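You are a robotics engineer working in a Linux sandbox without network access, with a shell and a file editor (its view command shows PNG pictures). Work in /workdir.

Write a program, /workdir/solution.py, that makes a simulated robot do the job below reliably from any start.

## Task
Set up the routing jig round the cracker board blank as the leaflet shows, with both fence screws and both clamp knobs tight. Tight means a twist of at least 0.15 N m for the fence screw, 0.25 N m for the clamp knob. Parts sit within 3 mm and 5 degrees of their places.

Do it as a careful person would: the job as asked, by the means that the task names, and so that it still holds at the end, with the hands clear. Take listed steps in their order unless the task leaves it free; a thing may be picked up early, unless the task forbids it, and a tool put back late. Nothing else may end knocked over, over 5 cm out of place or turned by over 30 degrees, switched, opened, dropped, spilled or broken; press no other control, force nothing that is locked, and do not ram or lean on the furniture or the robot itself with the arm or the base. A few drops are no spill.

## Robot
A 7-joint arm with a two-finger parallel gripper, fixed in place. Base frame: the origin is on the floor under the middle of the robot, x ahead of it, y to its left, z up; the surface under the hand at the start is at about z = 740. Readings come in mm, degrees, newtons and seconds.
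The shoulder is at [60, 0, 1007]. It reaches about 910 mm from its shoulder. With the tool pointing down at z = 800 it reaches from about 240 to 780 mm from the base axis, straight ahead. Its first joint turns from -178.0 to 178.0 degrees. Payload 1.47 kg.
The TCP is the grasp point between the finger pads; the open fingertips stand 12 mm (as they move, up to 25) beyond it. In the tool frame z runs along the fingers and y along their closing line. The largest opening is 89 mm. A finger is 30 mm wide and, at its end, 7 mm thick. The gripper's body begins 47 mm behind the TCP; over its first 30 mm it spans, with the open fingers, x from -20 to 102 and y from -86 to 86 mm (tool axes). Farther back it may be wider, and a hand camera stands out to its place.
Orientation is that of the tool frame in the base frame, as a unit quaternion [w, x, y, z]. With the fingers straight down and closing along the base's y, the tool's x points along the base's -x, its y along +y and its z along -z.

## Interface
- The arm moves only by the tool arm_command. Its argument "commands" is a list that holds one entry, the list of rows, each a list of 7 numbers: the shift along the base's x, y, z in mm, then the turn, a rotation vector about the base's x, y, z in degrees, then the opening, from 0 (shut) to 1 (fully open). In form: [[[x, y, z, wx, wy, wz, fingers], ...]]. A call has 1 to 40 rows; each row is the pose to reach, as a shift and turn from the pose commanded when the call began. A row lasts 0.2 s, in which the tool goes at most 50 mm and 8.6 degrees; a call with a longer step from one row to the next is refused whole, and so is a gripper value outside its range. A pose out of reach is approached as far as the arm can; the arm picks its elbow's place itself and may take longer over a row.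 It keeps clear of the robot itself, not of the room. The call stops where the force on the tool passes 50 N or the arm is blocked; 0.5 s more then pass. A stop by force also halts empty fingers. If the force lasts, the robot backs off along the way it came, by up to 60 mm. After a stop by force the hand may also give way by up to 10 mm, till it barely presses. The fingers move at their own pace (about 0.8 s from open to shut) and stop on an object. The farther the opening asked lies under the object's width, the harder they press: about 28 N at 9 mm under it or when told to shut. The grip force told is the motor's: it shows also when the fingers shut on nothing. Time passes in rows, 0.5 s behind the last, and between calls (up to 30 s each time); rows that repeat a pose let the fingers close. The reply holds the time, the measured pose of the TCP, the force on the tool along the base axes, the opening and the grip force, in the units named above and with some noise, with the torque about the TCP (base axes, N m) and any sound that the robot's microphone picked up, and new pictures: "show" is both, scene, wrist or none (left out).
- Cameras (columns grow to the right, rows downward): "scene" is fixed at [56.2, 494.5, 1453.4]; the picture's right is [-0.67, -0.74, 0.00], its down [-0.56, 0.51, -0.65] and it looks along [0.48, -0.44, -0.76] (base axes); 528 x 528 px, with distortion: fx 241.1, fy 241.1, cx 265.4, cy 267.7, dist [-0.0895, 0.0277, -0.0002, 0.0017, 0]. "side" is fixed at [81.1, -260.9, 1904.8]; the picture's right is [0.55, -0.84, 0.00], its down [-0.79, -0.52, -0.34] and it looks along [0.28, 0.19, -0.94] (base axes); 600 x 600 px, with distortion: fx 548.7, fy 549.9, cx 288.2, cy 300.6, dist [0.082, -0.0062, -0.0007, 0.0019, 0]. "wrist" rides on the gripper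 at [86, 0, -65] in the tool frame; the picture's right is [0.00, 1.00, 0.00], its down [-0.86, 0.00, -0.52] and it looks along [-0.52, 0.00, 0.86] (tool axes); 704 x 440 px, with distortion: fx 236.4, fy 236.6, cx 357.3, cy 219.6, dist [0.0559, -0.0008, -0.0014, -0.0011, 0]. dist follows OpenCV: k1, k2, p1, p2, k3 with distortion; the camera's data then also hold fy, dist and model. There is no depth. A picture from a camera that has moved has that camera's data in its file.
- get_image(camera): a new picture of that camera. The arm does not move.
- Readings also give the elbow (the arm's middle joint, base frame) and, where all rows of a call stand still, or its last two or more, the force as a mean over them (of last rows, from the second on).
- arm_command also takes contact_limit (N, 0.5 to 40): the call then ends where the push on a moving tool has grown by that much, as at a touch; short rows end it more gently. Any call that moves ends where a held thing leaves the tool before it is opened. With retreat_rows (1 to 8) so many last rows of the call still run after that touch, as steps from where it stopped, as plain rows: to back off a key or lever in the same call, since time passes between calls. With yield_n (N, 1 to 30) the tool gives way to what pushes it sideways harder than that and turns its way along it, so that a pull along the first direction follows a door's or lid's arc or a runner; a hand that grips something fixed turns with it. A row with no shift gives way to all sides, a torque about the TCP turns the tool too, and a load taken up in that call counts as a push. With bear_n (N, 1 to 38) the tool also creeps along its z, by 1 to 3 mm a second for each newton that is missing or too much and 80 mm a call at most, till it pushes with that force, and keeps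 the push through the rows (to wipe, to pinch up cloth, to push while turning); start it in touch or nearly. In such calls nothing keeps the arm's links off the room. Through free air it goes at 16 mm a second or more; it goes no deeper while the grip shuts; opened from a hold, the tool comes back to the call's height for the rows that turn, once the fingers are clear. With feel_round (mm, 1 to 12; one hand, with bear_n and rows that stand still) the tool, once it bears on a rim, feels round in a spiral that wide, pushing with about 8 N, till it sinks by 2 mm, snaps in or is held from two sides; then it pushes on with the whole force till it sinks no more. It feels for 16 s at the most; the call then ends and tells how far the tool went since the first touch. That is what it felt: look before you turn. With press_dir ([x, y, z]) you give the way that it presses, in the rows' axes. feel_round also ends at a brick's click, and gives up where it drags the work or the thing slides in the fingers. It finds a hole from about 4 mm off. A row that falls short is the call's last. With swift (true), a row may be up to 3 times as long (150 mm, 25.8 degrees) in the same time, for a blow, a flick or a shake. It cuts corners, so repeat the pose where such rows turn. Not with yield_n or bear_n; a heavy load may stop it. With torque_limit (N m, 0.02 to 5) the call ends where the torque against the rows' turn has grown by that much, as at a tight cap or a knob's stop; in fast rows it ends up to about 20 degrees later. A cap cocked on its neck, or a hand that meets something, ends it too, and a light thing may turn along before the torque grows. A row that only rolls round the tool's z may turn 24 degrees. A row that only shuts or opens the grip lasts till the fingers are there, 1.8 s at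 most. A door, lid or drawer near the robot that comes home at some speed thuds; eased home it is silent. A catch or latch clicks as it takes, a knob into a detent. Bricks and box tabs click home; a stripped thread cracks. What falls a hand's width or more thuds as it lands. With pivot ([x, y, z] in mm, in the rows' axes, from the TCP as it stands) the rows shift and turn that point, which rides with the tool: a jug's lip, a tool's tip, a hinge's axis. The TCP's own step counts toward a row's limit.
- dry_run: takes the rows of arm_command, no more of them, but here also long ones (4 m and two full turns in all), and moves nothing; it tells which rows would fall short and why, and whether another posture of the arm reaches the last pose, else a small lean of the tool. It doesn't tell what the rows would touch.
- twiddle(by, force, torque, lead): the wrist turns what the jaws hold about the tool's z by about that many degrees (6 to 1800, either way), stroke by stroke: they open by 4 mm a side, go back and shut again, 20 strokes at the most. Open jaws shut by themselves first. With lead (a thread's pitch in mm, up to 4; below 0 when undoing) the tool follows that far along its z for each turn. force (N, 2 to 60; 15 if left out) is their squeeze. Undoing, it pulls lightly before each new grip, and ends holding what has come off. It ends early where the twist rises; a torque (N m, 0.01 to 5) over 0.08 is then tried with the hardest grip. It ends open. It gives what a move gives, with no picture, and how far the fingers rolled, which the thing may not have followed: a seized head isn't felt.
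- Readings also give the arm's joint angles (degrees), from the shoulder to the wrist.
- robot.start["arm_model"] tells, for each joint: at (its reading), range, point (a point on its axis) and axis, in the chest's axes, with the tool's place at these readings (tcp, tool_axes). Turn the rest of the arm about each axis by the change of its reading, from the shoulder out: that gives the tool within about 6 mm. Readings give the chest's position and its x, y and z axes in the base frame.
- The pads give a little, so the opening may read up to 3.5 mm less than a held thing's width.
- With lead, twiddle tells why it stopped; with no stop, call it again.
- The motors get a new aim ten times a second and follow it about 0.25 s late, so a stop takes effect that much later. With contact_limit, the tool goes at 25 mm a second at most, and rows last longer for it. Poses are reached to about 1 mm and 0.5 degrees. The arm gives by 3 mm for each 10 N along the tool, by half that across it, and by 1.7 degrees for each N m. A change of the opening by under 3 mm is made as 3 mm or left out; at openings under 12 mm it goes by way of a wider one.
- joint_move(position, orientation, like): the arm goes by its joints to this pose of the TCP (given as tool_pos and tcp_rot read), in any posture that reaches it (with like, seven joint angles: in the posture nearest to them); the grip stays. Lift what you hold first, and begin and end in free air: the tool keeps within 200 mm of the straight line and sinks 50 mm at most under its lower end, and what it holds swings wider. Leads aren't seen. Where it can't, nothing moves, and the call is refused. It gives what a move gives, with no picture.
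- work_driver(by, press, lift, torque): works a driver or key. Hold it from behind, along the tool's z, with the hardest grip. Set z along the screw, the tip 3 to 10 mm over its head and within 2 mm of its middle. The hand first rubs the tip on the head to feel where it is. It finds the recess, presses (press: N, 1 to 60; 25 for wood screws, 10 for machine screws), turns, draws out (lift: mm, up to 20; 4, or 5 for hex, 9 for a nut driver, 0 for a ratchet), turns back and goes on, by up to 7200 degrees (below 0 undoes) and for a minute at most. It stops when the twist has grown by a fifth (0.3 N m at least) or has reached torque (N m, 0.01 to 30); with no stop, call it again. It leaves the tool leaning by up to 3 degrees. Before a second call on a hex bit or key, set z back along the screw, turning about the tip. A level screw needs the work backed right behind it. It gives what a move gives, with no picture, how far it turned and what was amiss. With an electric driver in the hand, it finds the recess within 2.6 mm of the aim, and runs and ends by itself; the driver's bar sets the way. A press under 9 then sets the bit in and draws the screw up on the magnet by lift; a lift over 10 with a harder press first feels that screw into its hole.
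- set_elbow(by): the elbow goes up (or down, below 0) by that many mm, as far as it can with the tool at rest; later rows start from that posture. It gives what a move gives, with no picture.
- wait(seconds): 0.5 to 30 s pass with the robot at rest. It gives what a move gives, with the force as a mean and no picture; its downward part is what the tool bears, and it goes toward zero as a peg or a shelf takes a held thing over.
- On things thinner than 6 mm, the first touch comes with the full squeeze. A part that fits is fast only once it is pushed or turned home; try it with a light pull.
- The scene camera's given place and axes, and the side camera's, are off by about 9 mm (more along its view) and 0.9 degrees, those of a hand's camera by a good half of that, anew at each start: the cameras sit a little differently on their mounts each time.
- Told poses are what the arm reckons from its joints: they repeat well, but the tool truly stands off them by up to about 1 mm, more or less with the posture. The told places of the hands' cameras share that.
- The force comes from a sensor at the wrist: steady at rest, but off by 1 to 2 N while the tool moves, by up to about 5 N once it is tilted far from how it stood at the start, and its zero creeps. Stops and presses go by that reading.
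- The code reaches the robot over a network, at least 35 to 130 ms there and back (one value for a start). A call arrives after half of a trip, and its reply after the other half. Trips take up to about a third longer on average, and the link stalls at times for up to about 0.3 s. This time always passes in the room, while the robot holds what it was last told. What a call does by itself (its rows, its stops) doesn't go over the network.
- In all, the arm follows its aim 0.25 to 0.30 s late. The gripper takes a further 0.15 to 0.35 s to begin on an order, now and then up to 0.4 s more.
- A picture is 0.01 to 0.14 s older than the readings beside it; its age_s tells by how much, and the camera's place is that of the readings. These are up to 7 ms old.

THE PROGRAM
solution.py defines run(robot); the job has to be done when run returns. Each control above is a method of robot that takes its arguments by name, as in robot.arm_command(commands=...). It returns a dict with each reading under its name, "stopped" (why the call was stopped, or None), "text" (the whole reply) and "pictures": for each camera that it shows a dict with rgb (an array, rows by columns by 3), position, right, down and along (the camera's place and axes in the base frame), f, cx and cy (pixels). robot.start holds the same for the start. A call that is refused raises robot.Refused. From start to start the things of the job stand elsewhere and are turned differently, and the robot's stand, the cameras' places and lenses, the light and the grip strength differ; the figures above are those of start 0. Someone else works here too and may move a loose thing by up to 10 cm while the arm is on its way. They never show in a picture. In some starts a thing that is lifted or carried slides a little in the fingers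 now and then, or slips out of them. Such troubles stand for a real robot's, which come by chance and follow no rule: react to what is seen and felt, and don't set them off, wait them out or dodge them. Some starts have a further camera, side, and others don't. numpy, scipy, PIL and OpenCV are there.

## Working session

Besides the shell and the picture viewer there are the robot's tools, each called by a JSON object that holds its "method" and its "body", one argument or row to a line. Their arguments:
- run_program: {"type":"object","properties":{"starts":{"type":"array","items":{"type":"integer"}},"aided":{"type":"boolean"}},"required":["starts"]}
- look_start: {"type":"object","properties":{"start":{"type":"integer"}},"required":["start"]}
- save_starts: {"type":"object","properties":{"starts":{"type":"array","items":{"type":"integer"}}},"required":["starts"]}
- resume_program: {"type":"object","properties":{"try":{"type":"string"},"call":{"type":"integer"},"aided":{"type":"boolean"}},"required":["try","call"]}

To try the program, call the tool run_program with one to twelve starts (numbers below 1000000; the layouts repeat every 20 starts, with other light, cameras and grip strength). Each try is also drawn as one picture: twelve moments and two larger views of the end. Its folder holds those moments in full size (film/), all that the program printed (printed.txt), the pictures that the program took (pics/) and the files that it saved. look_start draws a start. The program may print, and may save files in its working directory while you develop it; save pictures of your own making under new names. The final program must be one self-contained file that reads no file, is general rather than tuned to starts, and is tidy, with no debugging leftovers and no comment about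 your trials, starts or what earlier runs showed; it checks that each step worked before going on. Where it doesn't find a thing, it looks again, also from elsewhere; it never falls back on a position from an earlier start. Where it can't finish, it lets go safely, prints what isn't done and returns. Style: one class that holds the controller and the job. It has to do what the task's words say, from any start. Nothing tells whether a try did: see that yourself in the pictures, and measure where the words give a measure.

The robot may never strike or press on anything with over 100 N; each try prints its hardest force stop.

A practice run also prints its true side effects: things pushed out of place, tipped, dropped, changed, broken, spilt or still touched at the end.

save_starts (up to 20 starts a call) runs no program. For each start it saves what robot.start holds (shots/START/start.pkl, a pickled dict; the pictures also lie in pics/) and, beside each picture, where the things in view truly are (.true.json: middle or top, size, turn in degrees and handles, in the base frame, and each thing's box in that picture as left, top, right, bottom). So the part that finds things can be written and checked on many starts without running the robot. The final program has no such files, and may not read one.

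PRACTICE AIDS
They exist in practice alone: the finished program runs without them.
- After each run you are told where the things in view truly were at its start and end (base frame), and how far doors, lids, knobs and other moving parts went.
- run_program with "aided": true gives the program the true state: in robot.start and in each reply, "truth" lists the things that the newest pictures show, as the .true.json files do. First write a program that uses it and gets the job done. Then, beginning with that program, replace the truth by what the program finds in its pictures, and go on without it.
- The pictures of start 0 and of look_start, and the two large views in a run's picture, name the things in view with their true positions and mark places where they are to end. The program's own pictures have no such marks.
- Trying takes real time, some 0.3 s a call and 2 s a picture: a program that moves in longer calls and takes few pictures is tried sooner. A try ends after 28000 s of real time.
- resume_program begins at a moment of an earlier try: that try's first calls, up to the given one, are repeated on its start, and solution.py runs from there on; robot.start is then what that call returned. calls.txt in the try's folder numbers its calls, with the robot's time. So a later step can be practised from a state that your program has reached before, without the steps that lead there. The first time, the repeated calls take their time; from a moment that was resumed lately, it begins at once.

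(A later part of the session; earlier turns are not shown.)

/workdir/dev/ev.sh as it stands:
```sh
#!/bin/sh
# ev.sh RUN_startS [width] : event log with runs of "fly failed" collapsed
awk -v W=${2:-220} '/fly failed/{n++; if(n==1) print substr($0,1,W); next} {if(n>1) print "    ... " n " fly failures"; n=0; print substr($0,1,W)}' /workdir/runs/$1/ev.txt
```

```bash
cd /workdir; n=$(grep -n "def grips" dev/jig.py | cut -d: -f1); sed -n "$((n-3)),$((n+300))p" dev/jig.py
```

```text
    # ------------------------------------------------------------------ planning a move

    def grips(self, part, to_seat):
        """Where the fingers can close on a part: their line, the width, the points met, the cost."""
        how, layers = HANDLING[part.kind], SHAPES[part.kind]
        period, R = LOOKS[part.kind].period, part.R
        lying = period == 0 and abs(R[2, 2]) < 0.98
        if lying:
            R = R @ turn("z", bearing(R[2]))
        for spin in range(0, 360, {0: 15, 60: 30}.get(period, 180)):
            frame = R @ turn("z", spin)
            if abs(frame[2, 1]) > 0.2:
                continue
            on_lobes = period == 60 and spin % 60 == 0
            columns = (0,) if period == 0 or on_lobes else (-11, 0, 11)
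            for index, (bottom, top, outline, *_) in enumerate(layers[:1 + (lying and not to_seat)]):
                heights = np.arange(bottom + 0.5, min(top, bottom + 16) if index else top)
                points = np.array([[(x, 0, z) for z in heights] for x in columns])
                yield (frame[:, 1], 2 * outline[2] if index else how.width + 6 * on_lobes,
                       part.p + how.middle * R[:, 1] + points @ frame.T, 5 * (on_lobes or index))
        if part.kind == "key" and R[2, 2] < 0.5 and abs(R[2, 0]) < 0.2:
            points = np.array([[(0, y, z) for z in np.arange(-8.5, 9)] for y in (-6, 0, 6)])
            for side in (1, -1):
                yield side * R[:, 0], 2 * layers[0][2][2], part.p + points @ R.T, 0
        if part.kind == "key" and R[2, 2] < -0.7 and not to_seat:
            points = part.p - np.arange(KEY_LENGTH - 18, KEY_LENGTH)[None, :, None] * R[:, 2]
            for spin in range(0, 360, 30):
                across = R @ turn("z", spin)[:, 1]
                if abs(across[2]) < 0.25:
                    yield across, 6, points, 0
        if lying and not to_seat and abs(R[2, 2]) < 0.4:
            for side in (1, -1):
                across = side * R[:, 2] * (1, 1, 0) / np.linalg.norm(R[:2, 2])
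                yield across, 2 * layers[0][1] + 1, part.p + np.arange(-3.5, 4)[None, :, None] * UP, 8

    def hold_at(self, part, R, width, points, to_seat):
        """The best place for the tool, turned to R, to grip these points of a part; or None."""
        how, tip, middle = HANDLING[part.kind], self.tip(width), points.mean((0, 1))
        x, z = np.meshgrid(np.arange(-14, 15, 2.0), tip - np.arange(-3, 22, 0.75))
        offsets = np.c_[x.ravel(), 0 * x.ravel(), z.ravel()]
        inside = (points - middle) @ R + offsets[:, None, None]
        depth = np.minimum(15 - abs(inside[..., 0]), tip - inside[..., 2])
        hold = (ramp(depth, 0, 4) * (inside[..., 2] > tip - 26)).sum(2).mean(1)
        rim = [(x, tip) for x in (-15, -7.5, 0, 7.5, 15)] + [(x, tip - back) for x in (-15, 15) for back in (7, 14)]
        shut, wide = ((middle - offsets @ R.T)[:, None]
                      + np.array([(x, side * y, z) for x, z in rim for side in (1, -1)]) @ R.T
                      for y in (width / 2, width / 2 + 11))
        drop = np.maximum(how.ledge + 1.2 - ((shut - part.p) @ part.R[:, 2]).min(1), 0) * to_seat
        good = (hold > 3.2) & (drop <= how.fall)
        if not good.any():
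            return None
        offsets, hold, drop, tips = offsets[good], hold[good], drop[good], np.hstack([shut[good], wide[good]])

        def clearance(things):
            near = [thing for thing in things if self.distance(thing, middle) < width / 2 + 45]
            return np.min([np.full(len(tips), 20.0)] + [self.distance(thing, tips).min(1) for thing in near], 0)

        gap, room = clearance(self.floors), clearance(self.things)
        costs = 1.5 * np.maximum(min(0.85 * points.shape[1], 17 if to_seat else 9) - hold, 0) + 0.4 * drop
        costs += 0.12 * abs(offsets[:, 0] + 6 * (part.kind == "key")) + 0.3 * np.maximum(3 - gap, 0)
        costs += 0.02 * abs(tip - offsets[:, 2] - (14 if part.kind == "key" else -3))
        costs[(gap < 0.8) | (room < 0.8) | (clearance([part]) < -1.3)] = np.inf
        best = (costs + 0.8 * np.maximum(7 - room, 0)).argmin()
        if np.isinf(costs[best]):
            return None
        p = middle - R @ offsets[best]
        return Record(p=p, R=R, width=width, load=self.thing(part.kind, (part.p - p) @ R, R.T @ part.R),
                      drop=drop[best], gap=gap[best], spare=np.clip(hold[best] - 4, 1.2, 3.5), cost=costs[best])

    def holds(self, part, to_seat):
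        """Poses of the tool that grip a part well, each as deep as is useful; the best first."""
        options = []
        for skew in (0, -20, 20) if is_lying(part) and not to_seat else (0,):
            squared = self.thing(part.kind, part.p, turn("z", skew) @ part.R)  # as the closing fingers turn it
            for (across, width, points, cost), tilt in itertools.product(self.grips(squared, to_seat), GRIP_TILTS):
                R = self.tilted(across, tilt)
                seated = squared.R.T @ R
                if to_seat and (slope(-seated[:, 2]) > 64 or seated[2, 0] < -0.6):
                    continue
                posture = self.inverse(part.p - 20 * R[:, 2], R)
                hold = posture is not None and self.hold_at(squared, R, width, points, to_seat)
                if hold:
                    hold.cost += 2 * ramp(posture[3], 60, 25)  # the elbow is nearly straight
                    hold.cost += cost + abs(tilt) / 12 + abs(skew) / 2 + abs(self.wrist_turn(hold.p, R)) / 120
                    hold.cost += 8 * (part.kind == "key" and seated[2, 0] > -0.1)  # its tip is hidden
                    hold.cost += sum(4 for bad in self.bad_holds
                                     if np.linalg.norm(bad.p - hold.p) < 15 and angle_between(bad.R, R) < 20)
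                    options.append(hold)
        return sorted(options, key=lambda option: option.cost)

    def crowding(self, p, R, widths, rise, part=None):
        """The cost of the room round a pose and above it; infinite if the hand cannot go there."""
        if (self.room(p, R, widths[0], self.floors) < 0.2
                or any(self.inverse(p + lift * UP, R) is None for lift in (0, rise))):
            return np.inf
        room = self.room(p, R, widths[0], self.things)
        for lift in np.linspace(0, rise, 4):
            if room > 0.5:
                room = min(room, self.room(p + lift * UP, R, widths[1], self.things + [part] * (part is not None)))
        return 0.8 * max(7 - room, 0) if room > 0.5 else np.inf

    def setting(self, hold, poses, rise):
        """The cheapest way to bring a held part into one of the poses: cost, place and turn."""
        options = []
        for p, R in poses:
            axes = R @ hold.load.R.T
            if abs(axes[2, 1]) < 0.25:
                wrist = self.wrist_turn(p, axes)
                options.append(((abs(wrist - self.wrist_turn(hold.p, hold.R)) + abs(wrist)) / 120, p, R, axes))
        best = np.inf, None, None
        for cost, p, R, axes in sorted(options, key=lambda option: option[0]):
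            if cost < best[0]:
                at = p + hold.drop * UP - axes @ hold.load.p
                cost += self.crowding(at, axes, (hold.width, hold.width + 8), rise)
                best = min(best, (cost, p, R), key=lambda option: option[0])
        return best

    def plan(self, part, poses, to_seat):
        """The cheapest way to take a part and bring it into one of the poses, if any are given; or None."""
        known, best = self.things, None
        self.forget(part)
        for hold in self.holds(part, to_seat):
            if best is not None and hold.cost > best.cost - 1.5:
                break
            hold.rise = max(self.rise_over(part, hold.p, hold.R, hold.width), 55 * (part.kind == "key"))
            cost, hold.opening = min(
                (self.crowding(hold.p, hold.R, (hold.width, opening), hold.rise, part), opening)
                for opening in hold.width + np.array([16, 11, 7]))
            hold.cost += cost
            if poses and hold.cost < (best.cost if best else np.inf):
                cost, *hold.goal = self.setting(hold, poses, HANDLING[part.kind].travel + 20)
                hold.cost += cost
            if hold.cost < (best.cost if best else np.inf):
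                best = hold
        self.things = known
        return best

    def seat_poses(self, kind, seat):
        """The poses in which a part rests in its seat, before any thread is turned."""
        p = self.on_jig(*seat) + (THREADS[kind].sink if kind in THREADS else 0) * UP
        step = LOOKS[kind].period if LOOKS[kind].period >= 180 else 15
        return [(p, self.jig.R @ turn("z", spin)) for spin in range(0, 360, step)]

    def clearings(self, kind, R):
        """Sets of poses for a part, tilted like R, on free level ground; first near the jig's middle."""
        halves = SHAPES[kind][0][2][2:4] if is_long(kind) else (25, 25)
        patch = self.plane(np.zeros(3), self.jig.R, halves[0] + 10, halves[1] + 10, 10).reshape(-1, 3)
        square = turn("z", bearing(self.jig.R[:, 0]) - bearing(R[:, 0])) @ R
        turns = [turn("z", yaw) @ square for yaw in range(0, 360, 180 if is_long(kind) else 15)]
        places = itertools.product(range(-480, 481, 40), range(-135, 106, 40))
        used = []

        def gaps(things, points):
            return np.min([self.distance(thing, points) for thing in things], 0)

        for (x, y), level in itertools.product(sorted(places, key=lambda xy: np.hypot(*xy)), LEVELS[:3]):
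            ground = self.on_jig(x, y, level + 1) + patch
            if (all(np.hypot(x - a, y - b) > 75 for a, b in used)
                    and (abs(gaps(self.floors, ground) - 1) < 0.5).mean() > 0.97
                    and gaps(self.things, ground + 5 * UP).min() > 12):
                used.append((x, y))
                p = self.on_jig(x, y, level + self.underside(kind, R))
                bodies = [p + self.solid(kind)[::11] @ axes.T for axes in turns]
                yield [(p, axes) for axes, body in zip(turns, bodies)
                       if gaps(self.things, body).min() > 10 and gaps(self.floors, body).min() > -1]

    def stopovers(self, part, seats):
        """Poses on free ground from which a part can be seated: first those that forgive a small turn."""
        known, safe, tight = self.things, [], []
        self.forget(part, *(key for key in self.loose("key") if self.over_base(key.p)))
        for poses in itertools.islice(self.clearings(part.kind, self.at_rest(part)), 16):
            ways = [self.plan(self.thing(part.kind, *pose), seats, True) for pose in poses]
            costs = np.array([way.cost if way else np.inf for way in ways] or [np.inf])
            worst = np.max([costs, np.roll(costs, 1), np.roll(costs, -1)], 0)
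            if np.isfinite(worst.min()):
                safe.append([pose for pose, cost in zip(poses, worst) if cost < worst.min() + 3])
            tight += [pose for pose, way in zip(poses, ways) if way]
            if len(safe) == 2:
                break
        self.things = known
        return sum(safe, []), tight

    def open_ground(self, part, R, on_base):
        """Poses for a part, tilted like R, on the first few clearings; on the base only if that is allowed."""
        known = self.things
        self.forget(part)
        allowed = (poses for poses in self.clearings(part.kind, R)
                   if poses and (on_base or not self.over_base(poses[0][0])))
        poses = sum(itertools.islice(allowed, 5), [])
        self.things = known
        return poses

    def relay_goals(self, part, seats):
        """Sets of poses to lay a part down in, those first that bring it nearest to being seated."""
        rest = self.at_rest(part)
        if part.R[2, 2] > -0.7:
            yield from self.stopovers(part, seats) if seats else ()
        else:
            spins = [turn("z", spin) for spin in range(0, 360, LOOKS[part.kind].period or 15)]
            for angle in (90, 110 if part.kind == "knob" else 60):
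                poses = self.open_ground(part, rest @ tipped(part.kind, angle), bool(seats))
                yield [(p, axes @ spin) for p, axes in poses[::2] for spin in spins]
        yield [(p, axes) for p, axes in self.open_ground(part, rest, bool(seats)) if np.linalg.norm(p - part.p) > 60]

    def plan_relay(self, part, seats):
        """A way to lay a part down where, and so that, it is easier to take to its seat; or None."""
        if not self.plan(part, None, False):
            return None
        for poses in filter(None, self.relay_goals(part, seats)):
            for fall in (0, 4, 9):
                hold = self.plan(part, [(p + fall * UP, axes) for p, axes in poses], False)
                if hold:
                    return hold
        return None

    # ------------------------------------------------------------------ handling

    def has_moved(self, part):
        """Whether a last look from above the grip fails to show the part where it was measured."""
        view, known = self.snap(), self.things
        self.forget(part)
        again = self.refine(part, [view], (3, 2, 1.5, 1.2), (4, 4, 0.3, 1, 1, 3))
        self.things = known
        return again.score < DOUBTFUL or np.linalg.norm(again.p - part.p) > (8 if is_long(part.kind) else 3)

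    def lower_onto(self, hold):
        """Lowers the open fingers round a part, just clear of the ground; tells whether they got there."""
        self.feel(hold.p + 5 * UP, hold.R, 4, 4)
        if self.p[2] > hold.p[2] + 7:
            return False
        self.settle(hold.p + 4 * UP, hold.R)
        for force in (3, 5):
            self.feel(hold.p - (hold.gap + 1.5 if hold.gap < NEAR_GROUND else 0) * UP, hold.R, force, 0.7)
            if self.p[2] < hold.p[2] + 1.2:
                if self.reply["stopped"]:
                    self.settle(np.r_[hold.p[:2], self.p[2] + min(hold.gap, 1.5)], hold.R)
                return True
        return self.p[2] < hold.p[2] + hold.spare

    def take(self, part, hold, check):
        """Grips a part and lifts it; tells whether it is in the hand."""
        above = hold.p + hold.rise * UP
        if not self.fly(above, hold.R):
            return False
        self.grip(hold.opening)
        self.settle(above, hold.R)
        if check and self.has_moved(part):
            return False
        if self.lower_onto(hold):
            astray = ((hold.p - self.p) * (1, 1, hold.gap >= NEAR_GROUND)) @ hold.R * (1, 0, 1)
            self.grip(0)
            if -4.5 < self.width - hold.width < 3 or abs(self.width - HANDLING[part.kind].width + 1.5) < 3:
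                self.forget(part)
                self.held, self.gripped = self.thing(part.kind, hold.load.p + astray, hold.load.R), self.width
                if part.kind == "template" and not self.loose("spacers"):
                    self.things.append(self.thing("spacers", part.p, part.R))
            else:
                self.grip(hold.opening)
        self.feel(self.p + hold.rise * UP, hold.R, 25, 5)
        return self.held is not None

    def load_pose(self):
        return self.thing(self.held.kind, self.p + self.R @ self.held.p, self.R @ self.held.R)

    def tool_for(self, p, R):
        """The pose of the tool that puts the held part at a pose."""
        axes = R @ self.held.R.T
        return p - axes @ self.held.p, axes

    def push(self, rest, depth=0.0):
        """The force on the tool, less that at rest, when it is told to stand deeper by so much."""
        self.follow([(self.p - depth * UP, self.R)] * 3)
        return self.force - rest

    def rings(self, *sizes):
        """Level offsets to try: for each radius and count a ring of them, visited criss-cross."""
        offsets = []
        for radius, count in sizes:
            shares = np.argsort(np.argsort(np.arange(count) * 0.382 % 1)) / count + self.dice.random()
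            offsets += [turn("z", 360 * share) @ (radius, 0, 0) for share in shares]
        return offsets

    def travel(self, goal):
        """How far the held part goes from first meeting a seat to resting there."""
        in_fence = self.held.kind == "key" and self.over_base(goal[0])
        return LEVELS[3] if in_fence else HANDLING[self.held.kind].travel

    def insert(self, goal, drop, probes):
        """Feels the held part into its seat, down to where it is let go; tells whether it went in."""
        travel, dip = self.travel(goal), 9 if self.held.kind == "key" else 4.5
        ring = self.rings((1.2, 6), (2.3, 10), (3.5, 14))
        aim, guided = np.zeros(3), 0
        for probe in range(probes):
            if probe % 6 == 0:
                self.settle(*self.tool_for(goal[0] + (travel + 14) * UP, goal[1]))
                rest = self.push(0)
                p, R = self.tool_for(*goal)
                self.settle(p + aim + (travel + 14) * UP, R)
                self.feel(p + aim + (travel + 4) * UP, R, 3, 2)
            if not self.holding():
                return False
            self.settle(np.r_[(p + aim)[:2], self.p[2] + 3 * bool(self.reply["stopped"] or probe % 6)], R)
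            self.feel(p + aim + (travel - dip) * UP, R, 3.5, 0.7)
```

```bash
cd /workdir; sed -n 1411,1871p dev/jig.py
```

```text
    def insert(self, goal, drop, probes):
        """Feels the held part into its seat, down to where it is let go; tells whether it went in."""
        travel, dip = self.travel(goal), 9 if self.held.kind == "key" else 4.5
        ring = self.rings((1.2, 6), (2.3, 10), (3.5, 14))
        aim, guided = np.zeros(3), 0
        for probe in range(probes):
            if probe % 6 == 0:
                self.settle(*self.tool_for(goal[0] + (travel + 14) * UP, goal[1]))
                rest = self.push(0)
                p, R = self.tool_for(*goal)
                self.settle(p + aim + (travel + 14) * UP, R)
                self.feel(p + aim + (travel + 4) * UP, R, 3, 2)
            if not self.holding():
                return False
            self.settle(np.r_[(p + aim)[:2], self.p[2] + 3 * bool(self.reply["stopped"] or probe % 6)], R)
            self.feel(p + aim + (travel - dip) * UP, R, 3.5, 0.7)
            push = self.push(rest, 1.2 * bool(self.reply["stopped"]))
            if self.p[2] < p[2] + travel - dip + 1.2:
                return self.sink(p + drop * UP, R, rest)
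            side = np.linalg.norm(push[:2])
            guided = guided + 1 if side > max(0.35 * push[2], 1.0) and guided < 2 else 0
            aim = aim + 0.8 * push * (1, 1, 0) / side if guided else ring.pop(0)
            self.follow([(self.p + 3 * UP, R)])
        return False

    def sink(self, p, R, rest):
        """Lowers a part that has entered its seat, giving way sideways where it binds."""
        for force in (6, 9, 14, 18):
            self.follow([(self.p + 0.2 * self.push(rest, 1.2 * (force > 6)) * (1, 1, 0), self.R)])
            self.feel(np.r_[self.p[:2], p[2] - 0.6], self.R, force, 1.5)
            if self.p[2] < p[2] + (1.5 if force < 9 else 6):
                break
        self.follow([(self.p + self.push(rest) * (0.15, 0.15, 0.2), self.R)])
        return self.holding() and self.p[2] < p[2] + 8

    def let_go(self, drop=0.0):
        """Opens the hand and lifts it clear; the part is then expected under where it was held."""
        part = self.load_pose()
        self.held = None
        self.grip(self.width + 11)
        self.feel(self.p + self.rise_over(part, self.p, self.R, self.width) * UP, self.R, 12, 5)
        part.p, part.score = part.p - drop * UP, SURE
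        self.things.append(part)
        return part

    def put_down(self, goal):
        """Lays the held part on level ground; tells whether it came that far."""
        p, R = self.tool_for(*goal)
        if not self.carry(p + 25 * UP, R):
            return False
        self.feel(p + 6 * UP, R, 3, 3)
        if not self.reply["stopped"]:
            self.feel(p - 12 * UP, R, 3, 0.7)
        self.follow([(self.p + 1.2 * UP, self.R)])
        return True

    def put_aside(self):
        """Frees the hand of a part that did not go in."""
        self.feel(self.p + (HANDLING[self.held.kind].travel + 10) * UP, self.R, 25, 5)
        hold = Record(p=self.p, R=self.R, width=self.width + 2, load=self.held, drop=6)
        for poses in itertools.islice(self.clearings(self.held.kind, self.load_pose().R), 12):
            cost, *goal = self.setting(hold, poses, 30)
            if not self.holding() or (np.isfinite(cost) and self.put_down(goal)):
                return
        self.feel(self.p - 150 * UP, self.R, 3, 3)

    def recover(self, kind):
        """Looks round under the hand for a part that has left it."""
        lost = self.load_pose()
        self.held = None
        below = np.r_[lost.p[:2], self.jig.p[2]]
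        self.feel(self.p + 40 * UP, self.R, 12, 5)
        self.things.append(self.thing("lost part", below, lost.R, [(-20, 55, SHAPES[kind][0][2])]))
        views = self.look_at(below, 3, True)
        self.forget(*self.loose("lost part"))
        self.scan(views, below, (200, 200), [kind])
        return below

    def feels_walls(self):
        """Whether the held part is stopped on both sides, as it is in a hole."""
        p, R, walls = self.p, self.R, 0
        self.settle(p + 3 * UP, R)
        for side in (1, -1):
            self.feel(p + 3 * UP + 7 * side * R[:, 1], R, 2.5, 0.6)
            walls += bool(self.reply["stopped"])
            self.settle(p + 3 * UP, R)
        self.feel(p, R, 4, 1.5)
        return walls == 2

    def bring_to_seat(self, hold):
        """Carries the held part over its seat and feels it in; tells whether it went in."""
        key = self.held.kind == "key"
        for probes in (7, 30, 30) if key else (30,):
            if key:
                self.gauge()
            p, R = self.tool_for(hold.goal[0] + (self.travel(hold.goal) + 14) * UP, hold.goal[1])
            if self.carry(p, R):
                if self.insert(hold.goal, hold.drop, probes) and (not key or self.feels_walls()):
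                    return True
                self.feel(np.r_[self.p[:2], p[2] + 8], self.R, 25, 5)
        return False

    def deliver(self, hold, to_seat):
        """Brings the held part to a plan's goal; tells whether it got there, and where to look for it."""
        done = self.bring_to_seat(hold) if to_seat else self.put_down(hold.goal)
        if not done and self.holding():
            self.put_aside()
        if not self.holding():
            return False, self.recover(self.held.kind)
        return done, self.let_go(hold.drop * done).p

    # ------------------------------------------------------------------ threads

    def roll(self, angle, step, lead=0.0, **options):
        """Turns the tool about the vertical, or about a held key, clockwise below 0 and along a lead."""
        count = int(abs(angle) / step) + 1
        rows = [[0, 0, float(lead * part / 360), 0, 0, float(part), self.opening]
                for part in angle * np.arange(1, count + 1) / count]
        if self.held is not None:
            options["pivot"] = (self.key_tip() - self.p).tolist()
        self.note(self.robot.arm_command(commands=[rows], **options))

    def twist(self):
        """The torque about the vertical on the tool as it stands."""
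        self.follow([(self.p, self.R)] * 2)
        return self.reply["torque"][2]

    def wind(self, torque, rest, step):
        """Turns on in small steps till the twist has twice been read; tells whether it has."""
        reached = 0
        for _ in range(30):
            twist = self.twist() - rest
            reached += twist >= torque
            if reached == 2 or self.wrist_turn(self.p, self.R) < -165:
                break
            if twist < torque:
                self.roll(-step if twist < 0.4 * torque else -step / 2, step)
        return reached == 2

    def spin(self, part, seat):
        """Turns a screw down, or a knob tight, with the fingers; tells whether that went as it should."""
        thread, how, knob = THREADS[part.kind], HANDLING[part.kind], part.kind == "knob"
        home, opening = self.on_jig(*seat), how.width + (18 if knob else 11)
        p = home + (thread.tips + self.tip(how.width)) * UP
        out = bearing(home - self.shoulder)
        R = self.attitude(out + 120 + wrap(bearing(part.R[:, 0]) + 30 - out, 60), 0)
        if not self.fly(p + 40 * UP, R):
            return False
        self.grip(opening)
        self.settle(p + 28 * UP, R)
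        done = False
        for stroke in range((12 if knob else 6) if self.feel(p, R, 4, 2) < 2.5 else 0):
            if stroke:
                self.grip(opening)
                self.roll((155 - self.wrist_turn(self.p, self.R)) // 60 * 60, 23)
            self.settle(p, self.attitude(bearing(self.R[:, 1]) + 90, 0))
            rest = self.twist()
            self.grip(0)
            if not -4 < self.width - how.width < 7:
                break
            angle = -150 - self.wrist_turn(self.p, self.R)
            if knob:
                self.roll(angle, 10, THREAD_PITCH, torque_limit=0.2)
                done = bool(self.reply["stopped"]) and self.wind(thread.torque, rest, 4)
            else:
                self.roll(angle, 20)
                done = stroke == 5
            if done:
                break
        self.grip(opening)
        self.feel(self.p + 40 * UP, self.R, 12, 5)
        return done

    def key_arc(self, middle):
        """Turns of the held key, clockwise by tens, through which the hand can swing it at a place."""
        straight = turn("z", -self.wrist_turn(*self.tool_for(middle, np.eye(3))))
        arcs = [[]]
        for angle in range(100, -141, -10):
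            R = turn("z", angle) @ straight
            if self.crowding(*self.tool_for(middle, R), (self.width, self.width), 25) == 0:
                arcs[-1].append(R)
            else:
                arcs.append([])
        return max(arcs, key=len)

    def key_bearings(self, key, eye):
        """The directions in which a held key's near end, far end and tip lie from the camera."""
        points = np.vstack([KEY_CORNERS, [(side, 0, -KEY_LENGTH) for side in (-2, 2)]])
        rays = key.p + points @ key.R.T - eye
        seen = np.degrees(np.arctan2(-rays[:, 0], rays[:, 2]))
        return np.array([seen[:-2].min(), seen[:-2].max(), seen[-2:].min()])

    def sight_key(self, view, eye):
        """The bearings of the held key as a view shows them, and how far each can be trusted."""
        angles = np.arange(0, 85, 0.1)
        fan = eye * (1, 0, 1) + 165 * np.c_[-np.sin(np.radians(angles)), 0 * angles, np.cos(np.radians(angles))]
        pixels = self.project(view, view.p + (fan + np.array([(0, y, 0) for y in (-1, 0, 1)])[:, None]) @ view.R.T)
        orange, light = (ndimage.gaussian_filter1d(sample(image, pixels).mean(0), 3, order=1)
                         for image in (view.tints["orange"], np.float32(view.rgb.mean(2))))
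        likely = np.exp(-((angles - self.key_bearings(self.held, eye)[:, None]) / 12) ** 2)
        near, far = (orange * likely[0]).argmax(), (-orange * likely[1]).argmax()
        darkening = -light * likely[2] * (angles < angles[near] - 0.8)
        steps = np.nonzero((darkening == ndimage.maximum_filter1d(darkening, 9)) & (darkening > 0.6 * darkening.max()))
        tip = steps[0].max(initial=0)
        return angles[[near, far, tip]], np.array([1.5, 3.0, 4.0 * (darkening[tip] > 1)])

    def gauge(self):
        """Measures how the held key sits in the fingers, where it may have slid or swivelled."""
        key = self.held
        facing = self.jig.R @ turn("z", 90 * np.sign(key.R[0, 0]))

        def clear_background(x):
            strip = np.array([self.on_jig(x, y, 5) for y in range(-95, -10, 10)])
            return min(25, *(self.distance(thing, strip).min() for thing in self.things))

        place = self.on_jig(max((0, 45, -45), key=clear_background), -50, KEY_LENGTH + 25)
        if abs(key.R[1, 0]) > 0.5 or not self.carry(*self.tool_for(place, facing)):
            return
        view = self.snap()
        eye = (view.eye - view.p) @ view.R
        seen, trust = self.sight_key(view, eye)

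        def slid(x):
            return self.thing("key", key.p + (x[0], 0, x[1]), turn("y", x[2]) @ key.R)

        def misses(x, slack):
            return np.r_[trust * (self.key_bearings(slid(x), eye) - seen), x / slack]

        for slack in (0.5, 0.5, 0.5), (2, 4, 6):
            fit = least_squares(misses, np.zeros(3), args=[slack])
            if fit.cost < 4:
                break
        if (abs(fit.x) < (12, 14, 25)).all():
            self.held = slid(fit.x)

    def key_tip(self):
        key = self.load_pose()
        return key.p - KEY_LENGTH * key.R[:, 2]

    def drive(self, seat):
        """Feels the held hex key into a screw and turns it tight; tells whether it is tight."""
        head = self.on_jig(*seat) + SHAPES["screw"][0][1] * UP
        middle, misses, strokes, tight = head + KEY_LENGTH * UP, 5, 0, False
        ring = [np.zeros(3)] + self.rings((1.6, 6), (3.0, 10), (1.0, 4), (2.3, 8), (4.2, 14))
        while ring and not tight and self.holding():
            if misses >= 5:
                self.gauge()
                arc, misses, height = self.key_arc(middle), 0, 8
                if len(arc) < 11 or not self.carry(*self.tool_for(middle + 20 * UP, arc[0])):
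                    return False
            p, R = self.tool_for(middle + ring[0], arc[0])
            self.settle(p + height * UP, R)
            rest = self.twist()
            self.feel(p - 11 * UP, R, 2.5, 0.8)
            touch = self.key_tip()[2] - head[2]
            if touch > -6.5:
                self.roll(-72, 4, torque_limit=0.14, **PRESSING)
            depth = self.key_tip()[2] - head[2]
            inside = -6.5 < touch and -9 < depth < max(touch - 2.6, -2.6)
            if inside and not self.reply["stopped"] and len(arc) > 13:
                self.roll(-10 * (len(arc) - 13), 4, torque_limit=0.14, **PRESSING)
            if self.reply["stopped"] and touch > -6.5 and self.key_tip()[2] - head[2] > -9:
                self.follow([(self.p, self.R)] * 7, **dict(PRESSING, bear_n=6))
                tight = self.wind(THREADS["screw"].torque, rest, 2)
                self.roll(3, 3)
            strokes = strokes + 1 if inside and strokes < 3 else 0
            if not strokes:
                ring.pop(0)
                misses += 1 if -6.5 < depth < 4 else 3
            height = max(touch, 0) + 6
            self.feel(self.p + (height - depth) * UP, self.R, 18, 2.5)
        self.feel(self.p + 12 * UP, self.R, 18, 4)
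        return tight

    # ------------------------------------------------------------------ the job

    def in_seat(self, part, pose):
        period, miss = LOOKS[part.kind].period, part.p - pose[0]
        askew = abs(wrap(bearing(part.R[:, 0]) - bearing(pose[1][:, 0]), period)) if period >= 180 else 0
        if part.kind == "key":
            leaning = self.over_base(part.p)
            return (np.linalg.norm(miss[:2]) < 8 + 8 * leaning and -10 - 12 * leaning < miss[2] < 10
                    and (leaning or askew < 15) and slope(part.R[:, 2]) < 15)
        sink = THREADS[part.kind].sink if part.kind in THREADS else 0
        tilt = min(slope(part.R[:, 2]), slope(-part.R[:, 2]) if period == 180 else 180)
        return (np.linalg.norm(miss[:2]) < 2.7 and -4.5 - sink < miss[2] < 3.5
                and askew < 4 and tilt < (4 if period >= 180 else 15))

    def seen_at(self, kind, pose):
        """The part of a kind as a close look shows it about a pose, however poorly."""
        old = [thing for thing in self.loose(kind) if np.linalg.norm(thing.p - pose[0]) < 15]
        views = self.look_at(pose[0], 2, is_long(kind), old[0] if old else None)
        known = self.things
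        self.forget(*old)
        guesses = [self.thing(kind, pose[0] + rise * UP, turn("z", spin) @ pose[1]) for rise in (0, 4, -4)
                   for spin in range(0, 60 if kind == "knob" else 1, 15)]
        fits = [self.refine(guess, views, (3, 2, 1.5, 1.2), (3, 3, 5, 4, 4, 8)) for guess in guesses]
        best = max(fits, key=lambda fit: (fit.score > DOUBTFUL, fit.evidence if kind in THREADS else fit.score))
        best = self.right_way_up(best, views)
        self.things = known
        return best

    def accept(self, part, pose):
        """Books a part as seated at a pose; a round one keeps the turn in which it was seen."""
        self.forget(*(thing for thing in self.loose(part.kind) if np.linalg.norm(thing.p - part.p) < 15))
        R = pose[1] if LOOKS[part.kind].period >= 180 else turn("z", bearing(part.R[:, 0]))
        part = self.thing(part.kind, pose[0], R)
        part.seated = True
        self.things.append(part)
        if sum(thing.seated for thing in self.things if thing.kind == part.kind) == LOOKS[part.kind].count:
            self.forget(*self.loose(part.kind) if part.kind != "key" else ())
        return part

    def find_key(self):
        """The hex key; its holder is where the key is seen before it is first taken."""
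        key = self.find("key")
        if self.homes is None:
            if not self.loose("key holder"):
                raise Stuck("the hex key's holder was not found")
            holder = self.loose("key holder")[0]
            self.homes = [(holder.p + KEY_LENGTH * UP, turn("z", spin) @ holder.R) for spin in (0, 180)]
        return key

    def stand_key(self, poses):
        key = self.fit("key", poses)
        key.seated, key.score = False, SURE

    def relay(self, part, seats):
        """Lays a part down where it is easier to take; tells whether it was moved."""
        hold = self.plan_relay(part, seats)
        if not (hold and self.take(part, hold, True)):
            return False
        self.deliver(hold, False)
        return True

    def make_room(self, part, seats):
        """Moves what keeps the fingers from a part: the nearest small part, or for a while the hex key."""
        if part.kind == "screw" and any(self.distance(key, part.p) < 110 for key in self.loose("key")):
            self.find_key()
            berth = np.r_[seats[0][0][:2], self.jig.p[2] + KEY_LENGTH]
            self.stand_key([(berth, self.jig.R @ turn("z", spin)) for spin in range(0, 360, 45)])
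            for _ in range(3):
                part = self.find(part.kind, part.p)
                if self.relay(part, seats):
                    break
            self.stand_key(self.homes)
            return
        others = [thing for kind in SMALL_PARTS for thing in self.loose(kind)
                  if thing is not part and self.distance(thing, part.p) < 70]
        if others:
            self.move_away(min(others, key=lambda thing: self.distance(thing, part.p)))

    def move_away(self, sighting):
        """Lays a part that is not wanted yet down on free ground beside the jig."""
        part = self.inspect(sighting)
        if part is not None:
            self.relay(part, None)

    def clear_seat(self, kind, pose):
        """Takes parts of other kinds off the jig where they lie in the way of a seat."""
        seat = self.thing(kind, *pose)
        for thing in [thing for other in SMALL_PARTS if other != kind for thing in self.loose(other)]:
            if thing.score >= SURE and self.over_base(thing.p) and self.distance(seat, thing.p) < 45:
                self.move_away(thing)

    def fit(self, kind, poses):
        """Puts a part into its seat, in one of the poses, and sees it there."""
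        near, avoid, last = None, [], None
        for _ in range(12):
            self.clear_seat(kind, poses[0])
            part = self.find(kind, near, avoid)
            if self.in_seat(part, poses[0]):
                return self.accept(part, poses[0])
            hold = self.plan(part, poses, True)
            to_seat = hold is not None
            hold = hold or self.plan_relay(part, poses)
            if hold is None:
                if any(np.linalg.norm(part.p - p) < 12 for p in avoid):
                    self.make_room(part, poses)
                avoid.append(part.p)
                continue
            unmoved = last is not None and np.linalg.norm(part.p - last) < 3
            last = part.p
            done, near = self.deliver(hold, to_seat) if self.take(part, hold, not unmoved) else (False, part.p)
            if not done:
                self.bad_holds.append(hold)
            if to_seat and np.linalg.norm((near - hold.goal[0])[:2]) < 25:
                part = self.seen_at(kind, hold.goal)
                if part.score > 0.3 and self.in_seat(part, hold.goal):
                    return self.accept(part, hold.goal)
        raise Stuck(f"the {kind} did not go into its place")

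    def fasten(self, kind, seat):
        """Fits a threaded part, turns it home and sees that it has gone all the way down."""
        poses, home = self.seat_poses(kind, seat), self.on_jig(*seat)
        part = self.fit(kind, poses)
        for _ in range(3):
            done = self.spin(part, seat)
            part.seated = False
            seen = self.seen_at(kind, (home, part.R))
            if seen.score < DOUBTFUL:
                part = self.fit(kind, poses)
            elif done and -5 < seen.p[2] - home[2] < 2.7:
                self.accept(seen, (home, seen.R))
                return
            else:
                part = self.accept(seen, poses[0])
        raise Stuck(f"the {kind} could not be turned home")

    def tighten(self, seats):
        """Tightens the screws in these seats with the hex key, and sees it back in its holder."""
        for attempt in range(8):
            key = self.find_key()
            home = min(self.homes, key=lambda pose: angle_between(pose[1], key.R))
            if not self.in_seat(key, home):
                self.stand_key(self.homes)
            elif not seats:
                return
            else:
                hold = self.plan(key, [home], True)
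                if hold and self.take(key, hold, attempt < 2):
                    seats = [seat for seat in seats if not self.drive(seat)]
                    self.deliver(hold, True)
                if hold:
                    self.bad_holds.append(hold)
        raise Stuck("the screws could not be tightened with the hex key")

    def park(self):
        """Empties the hand and takes it clear of the jig."""
        if self.holding():
            self.put_aside()
            self.let_go()
        if self.jig is not None and not self.fly(*self.overhead()):
            self.feel(self.p + 100 * UP, self.R, 8, 5)

    def do_step(self, kind, seats):
        for seat in seats:
            if kind in THREADS:
                self.fasten(kind, seat)
            else:
                self.fit(kind, self.seat_poses(kind, seat))
        if kind == "screw":
            self.tighten(seats)

    def work(self):
        done = 0
        try:
            self.find_base()
            self.survey(self.calibrate())
            for kind, seats in STEPS:
                self.do_step(kind, seats)
                done += 1
        except (Stuck, self.robot.Refused) as trouble:
            print(f"Stopped: {trouble}. Not done: {', '.join(kind for kind, _ in STEPS[done:])}.")
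        else:
            print("The jig is set up, with both screws and both knobs tight.")
        self.park()


def run(robot):
    JigSetter(robot).work()
```

```bash
cd /workdir; sh dev/ev.sh 027_start512 200 | cut -c1-220 | sed -n 1,200p
```

```text
#35 57s   scan 0 [-0. 10.  0.] (600, 250) fence:0.75 blank:0.58 template:0.50 key:0.73 bar:0.71,0.64 knob:0.75,0.73 post:0.59,0.57 peg:0.76,0.75,0.63 socket:0.81,0.80,0.80,0.78,0.73,0.65,0.49 screw:0.
#35 57s == fence [-0.  43.5 10. ] 333s real
#42 100s  inspect 1 fence 0.70 [-432.2  -28.5   -1. ] t0 y-5.4 
#42 100s   take cost 3.3 tilt -0 wr 42 open 68/52 load [ 0.  -0.  13.9] drop 0.0 gap 1.7 -> tilt -0 wr 95 [-0. 44. 10.]
#56 121s   gripped 51.9 off [-0.1  1.  -1.5] F [-1.   0.7  3.4]
#79 155s   insert True [-0.3 0.1 30 ][-1 1 -1] [-0.3 0.1 30 ][-1 1 -0] [-0.2 0.2 -0.4][-0 0 -0]
#86 168s  seen_at 0 fence 0.82 [ 0.2 43.1  9.4] t2 y0.2  miss [ 0.2 -0.4 -0.6]
#86 168s == screw [45. 57. 16.] 429s real
#93 181s   scan 3 [-336.7  205.9   -5.4] (160, 160) screw:0.69
#93 181s  inspect 2 NONE for screw 0.42 [-336.7  205.9   -5.4] t83 y-3.5 
#101 199s  inspect 4 screw 0.78 [495.1 -39.3  -5.4] t83 y74.9 
#101 199s   take cost 2.1 tilt -0 wr -116 open 29/13 load [12.9 -0.  22.8] drop 0.0 gap 3.5 -> tilt 0 wr -86 [ -0. -55.   6.]
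#111 242s   gripped 12.9 off [ 0.9 -0.2  0.3] F [-0.1  0.8  0.4]
#126 272s  inspect 5 screw 0.78 [ -0.2 -55.3   5.6] t83 y136.9 
#126 272s   take cost 16.4 tilt -50 wr -89 open 29/13 load [-2.9 -0.  32.1] drop 9.0 gap 1.0 -> tilt 33 wr 1 [45. 57. 16.]
#144 298s   gripped 12.9 off [ 0.  -0.2  0.2] F [-0.1 -0.3 -0.2]
#145 300s    STOP stopped in row 7: the held thing left the tool; the commanded pose is now the measured one [-0.6 -0.3 -0.7]
#145 300s   carry FAILED [-23.2 -54.6  61.8] [48.1 76.7 76.2] 0.0
#145 300s   LOST screw [-23.2 -54.6  61.8]
#153 313s   scan 6 [ -0.6 -55.2   0. ] (200, 200) screw:0.75
#160 324s  inspect 7 screw 0.80 [  0.9 -53.6   5.6] t83 y166.9 
#160 324s   take cost 16.8 tilt 20 wr 87 open 29/13 load [-7.6  0.  28.6] drop 10.2 gap 1.4 -> tilt -63 wr 116 [45. 57. 16.]
#171 343s   gripped 12.9 off [ 0.  -0.5  0.1] F [0.4 0.1 0.4]
#193 371s   insert True [0.2 0.6 17.2][-0 0 0] [0.1 0.6 17.2][-0 0 0] [0.1 0.8 9.5][0 0 0]
#200 385s  seen_at 1 screw 0.78 [45.2 57.  15.2] t1 y-165.9  miss [ 0.2  0.  -0.8]
#261 487s   spin True 0.00 [-294 w12.9>12.9 T0.01] 0.01 [-301 w12.9>12.9 T0.05] 0.00 [-301 w12.9>12.9 T0.03] 0.01 [-300 w12.9>12.9 T0.02] 0.01 [-301 w12.9>13.3 T0.06] 0.01 [-300 w13.3>13.3 T0.08]
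#267 499s  seen_at 2 screw 0.51 [44.1 56.9 10.7] t3 y-166.0  miss [-0.9 -0.1 -0.3]
#267 499s == screw [-45.  57.  16.] 872s real
#284 521s   scan 8 [-0. 30.  0.] (600, 270) fence: blank:0.69 template:0.57 key:0.81 bar:0.74,0.70 knob:0.76,0.73 post:0.64,0.62 peg:0.73,0.73,0.70 socket:0.85,0.85,0.84,0.81,0.68,0.67,0.53 screw:0.69
#291 564s  inspect 9 screw 0.74 [ 517.9 -125.1   -5.4] t83 y-99.5 
#291 564s   take cost 20.8 tilt -50 wr 56 open 20/13 load [-4.9 -0.  29.9] drop 11.9 gap 1.1 -> tilt 33 wr 0 [-45.  57.  16.]
#305 586s   gripped 12.5 off [ 0.6 -0.1 -0.8] F [0.2 0.7 3.9]
#329 618s   insert True [0.3 0.3 17.3][-0 -0 0] [0.3 0.3 17.3][0 -0 0] [0.1 0.2 11.3][0 0 -0]
#336 632s  seen_at 3 screw 0.41 [-45.2  57.4  15.2] t2 y-91.4  miss [-0.2  0.4 -0.8]
#388 721s   spin True 0.01 [-299 w12.9>12.9 T0.01] 0.01 [-300 w12.9>12.9 T-0.02] 0.00 [-300 w12.9>12.9 T0.02] 0.00 [-300 w12.9>12.9 T0.01] 0.00 [-300 w12.9>12.9 T0.03] 0.01 [-301 w12.9>12.9 T-0.01]
#394 732s  seen_at 4 screw 0.54 [-45.5  57.   10.8] t2 y-90.1  miss [-0.5  0.  -0.2]
#401 742s  inspect 10 key 0.81 [474.5  34.2  76. ] t0 y-0.1 
#401 742s   take cost 4.1 tilt 10 wr 137 open 36/20 load [-2.3 -0.   8.8] drop 0.0 gap 20.0 -> tilt 10 wr 137 [474.  34.  76.]
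#415 764s   gripped 19.9 off [-0.1 -0.3 -0.4] F [0.6 0.7 0.5]
#416 767s   drive (45, 57, 11) arc 25 tilt 10
#418 772s   gauge 64 c [-2.2 -0.   8.4] [-0.1  0.  -0.1] tip [-0.2  0.  -0. ] []
#426 788s    STOP stopped in row 13: the torque grew by the amount asked; the commanded pose is now the measured one [ 1.   0.5 -0.4]
#436 799s   drive True -0.02 [0.1 0.1 -0.8]>[0.2 0.1 -4.6]-42! 0.02 0.01 0.26 0.25
#436 799s   drive (-45, 57, 11) arc 25 tilt 10
#438 803s   gauge 65 c [-2.3 -0.   8.3] [-0.1  0.  -0.1] tip [-0.   0.  -0.1] []
#446 818s    STOP stopped in row 11: the torque grew by the amount asked; the commanded pose is now the measured one [1.  0.4 0. ]
#458 831s   drive True -0.01 [0.3 0.3 -0.6]>[0.  0.3 -4.5]-35! -0.01 0.00 0.21 0.26 0.26
#460 835s   gauge 66 c [-2.3 -0.   8.2] [-0.2  0.  -0.1] tip [-0.3 -0.  -0.1] []
#530 921s   insert False [-0.6 0.4 42.9][-0 -0 3] [0 -1.5 42.9][-0 0 2] [1.1 -0.1 42.8][-1 0 3] [-0.6 0.8 43 ][-1 -0 2] [0.4 0.5 43 ][-0 0 3] [0.4 1.4 42.9][-1 0 3] [-1 -0.1 42.8][-0 -0 3]
#533 928s   gauge 67 c [-2.5 -0.   8.1] [0.8 0.  2.4] tip [-5.8  0.   3.3] []
#564 973s   insert False [0.8 0.5 31.4][0 0 0] [0.8 0.5 31.4][-0 0 0] [1.1 0.1 22.6][2 1 3] [2.1 0.2 14.7][2 2 3] [2.3 0.9 14.5][2 0 3] [3.6 2.3 14.3][-2 -3 20]
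#567 981s   gauge 68 c [-1.7 -0.  10.5] [7.2 0.  9.4] tip [1.3 0.  9.7] []
#592 1020s   insert True [-0.1 -0.2 31 ][0 -0 0] [-0.1 -0.2 31 ][-0 -0 0] [0 -0  4.2][-0 -0 3] [0.2 0.1 4.2][-2 -2 9]
#605 1037s   walls False ['7.3 [ 0.5  1.  -0.5]', '6.7 [ 0.7  0.6 -0.1]', '2.8 [0.8 0.9 0.1]']
#606 1040s   put aside
#620 1064s   scan 12 [  0.4 -54.8  92.2] (160, 160) key:0.72
#620 1064s  inspect 11 NONE for key 0.36 [  0.4 -54.8  92.2] t0 y0.1 
#627 1079s  inspect 13 key 0.77 [-48.8 -29.7  10.2] t90 y99.6 
#627 1079s == key [474.5  34.2  76. ] 1608s real
#634 1092s  inspect 14 key 0.76 [-48.8 -29.7  10.2] t90 y-80.5 
#634 1092s  NO PLAN 1
#641 1105s  inspect 15 key 0.77 [-48.8 -29.8  10.3] t90 y-80.5 
#641 1105s  NO PLAN 2
#648 1118s  inspect 16 key 0.77 [-48.7 -29.7  10.2] t90 y-80.4 
#648 1118s  NO PLAN 3
#655 1132s  inspect 17 key 0.77 [-48.7 -29.9  10.1] t90 y-80.4 
#655 1132s  NO PLAN 4
#662 1145s  inspect 18 key 0.77 [-48.8 -29.8  10.3] t90 y-80.4 
#662 1145s  NO PLAN 5
#669 1159s  inspect 19 key 0.75 [-48.6 -29.7  10.2] t90 y-80.5 
#669 1159s  NO PLAN 6
#676 1173s  inspect 20 key 0.76 [-48.6 -29.8  10.2] t90 y-80.5 
#676 1173s  NO PLAN 7
#683 1187s  inspect 21 key 0.76 [-48.8 -30.   10.3] t90 y-80.4 
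#683 1187s  NO PLAN 8
#690 1201s  inspect 22 key 0.76 [-48.7 -30.   10.5] t90 y-80.4 
#690 1201s  NO PLAN 9
#697 1214s  inspect 23 key 0.74 [-48.6 -29.9  10.4] t90 y-80.5 
#697 1214s  NO PLAN 10
#704 1229s  inspect 24 key 0.77 [-48.6 -29.8  10.3] t90 y-80.3 
#704 1229s  NO PLAN 11
#711 1243s  inspect 25 key 0.76 [-48.8 -29.8  10.3] t90 y-80.4 
#711 1243s  NO PLAN 12
#712 1249s END 1802s real fe 3 sc> sc LOST sc 3 T sc 3 T D D ke NOTIN NOTIN 4 NOWALL noplan noplan noplan noplan noplan noplan noplan noplan noplan noplan noplan noplan
```

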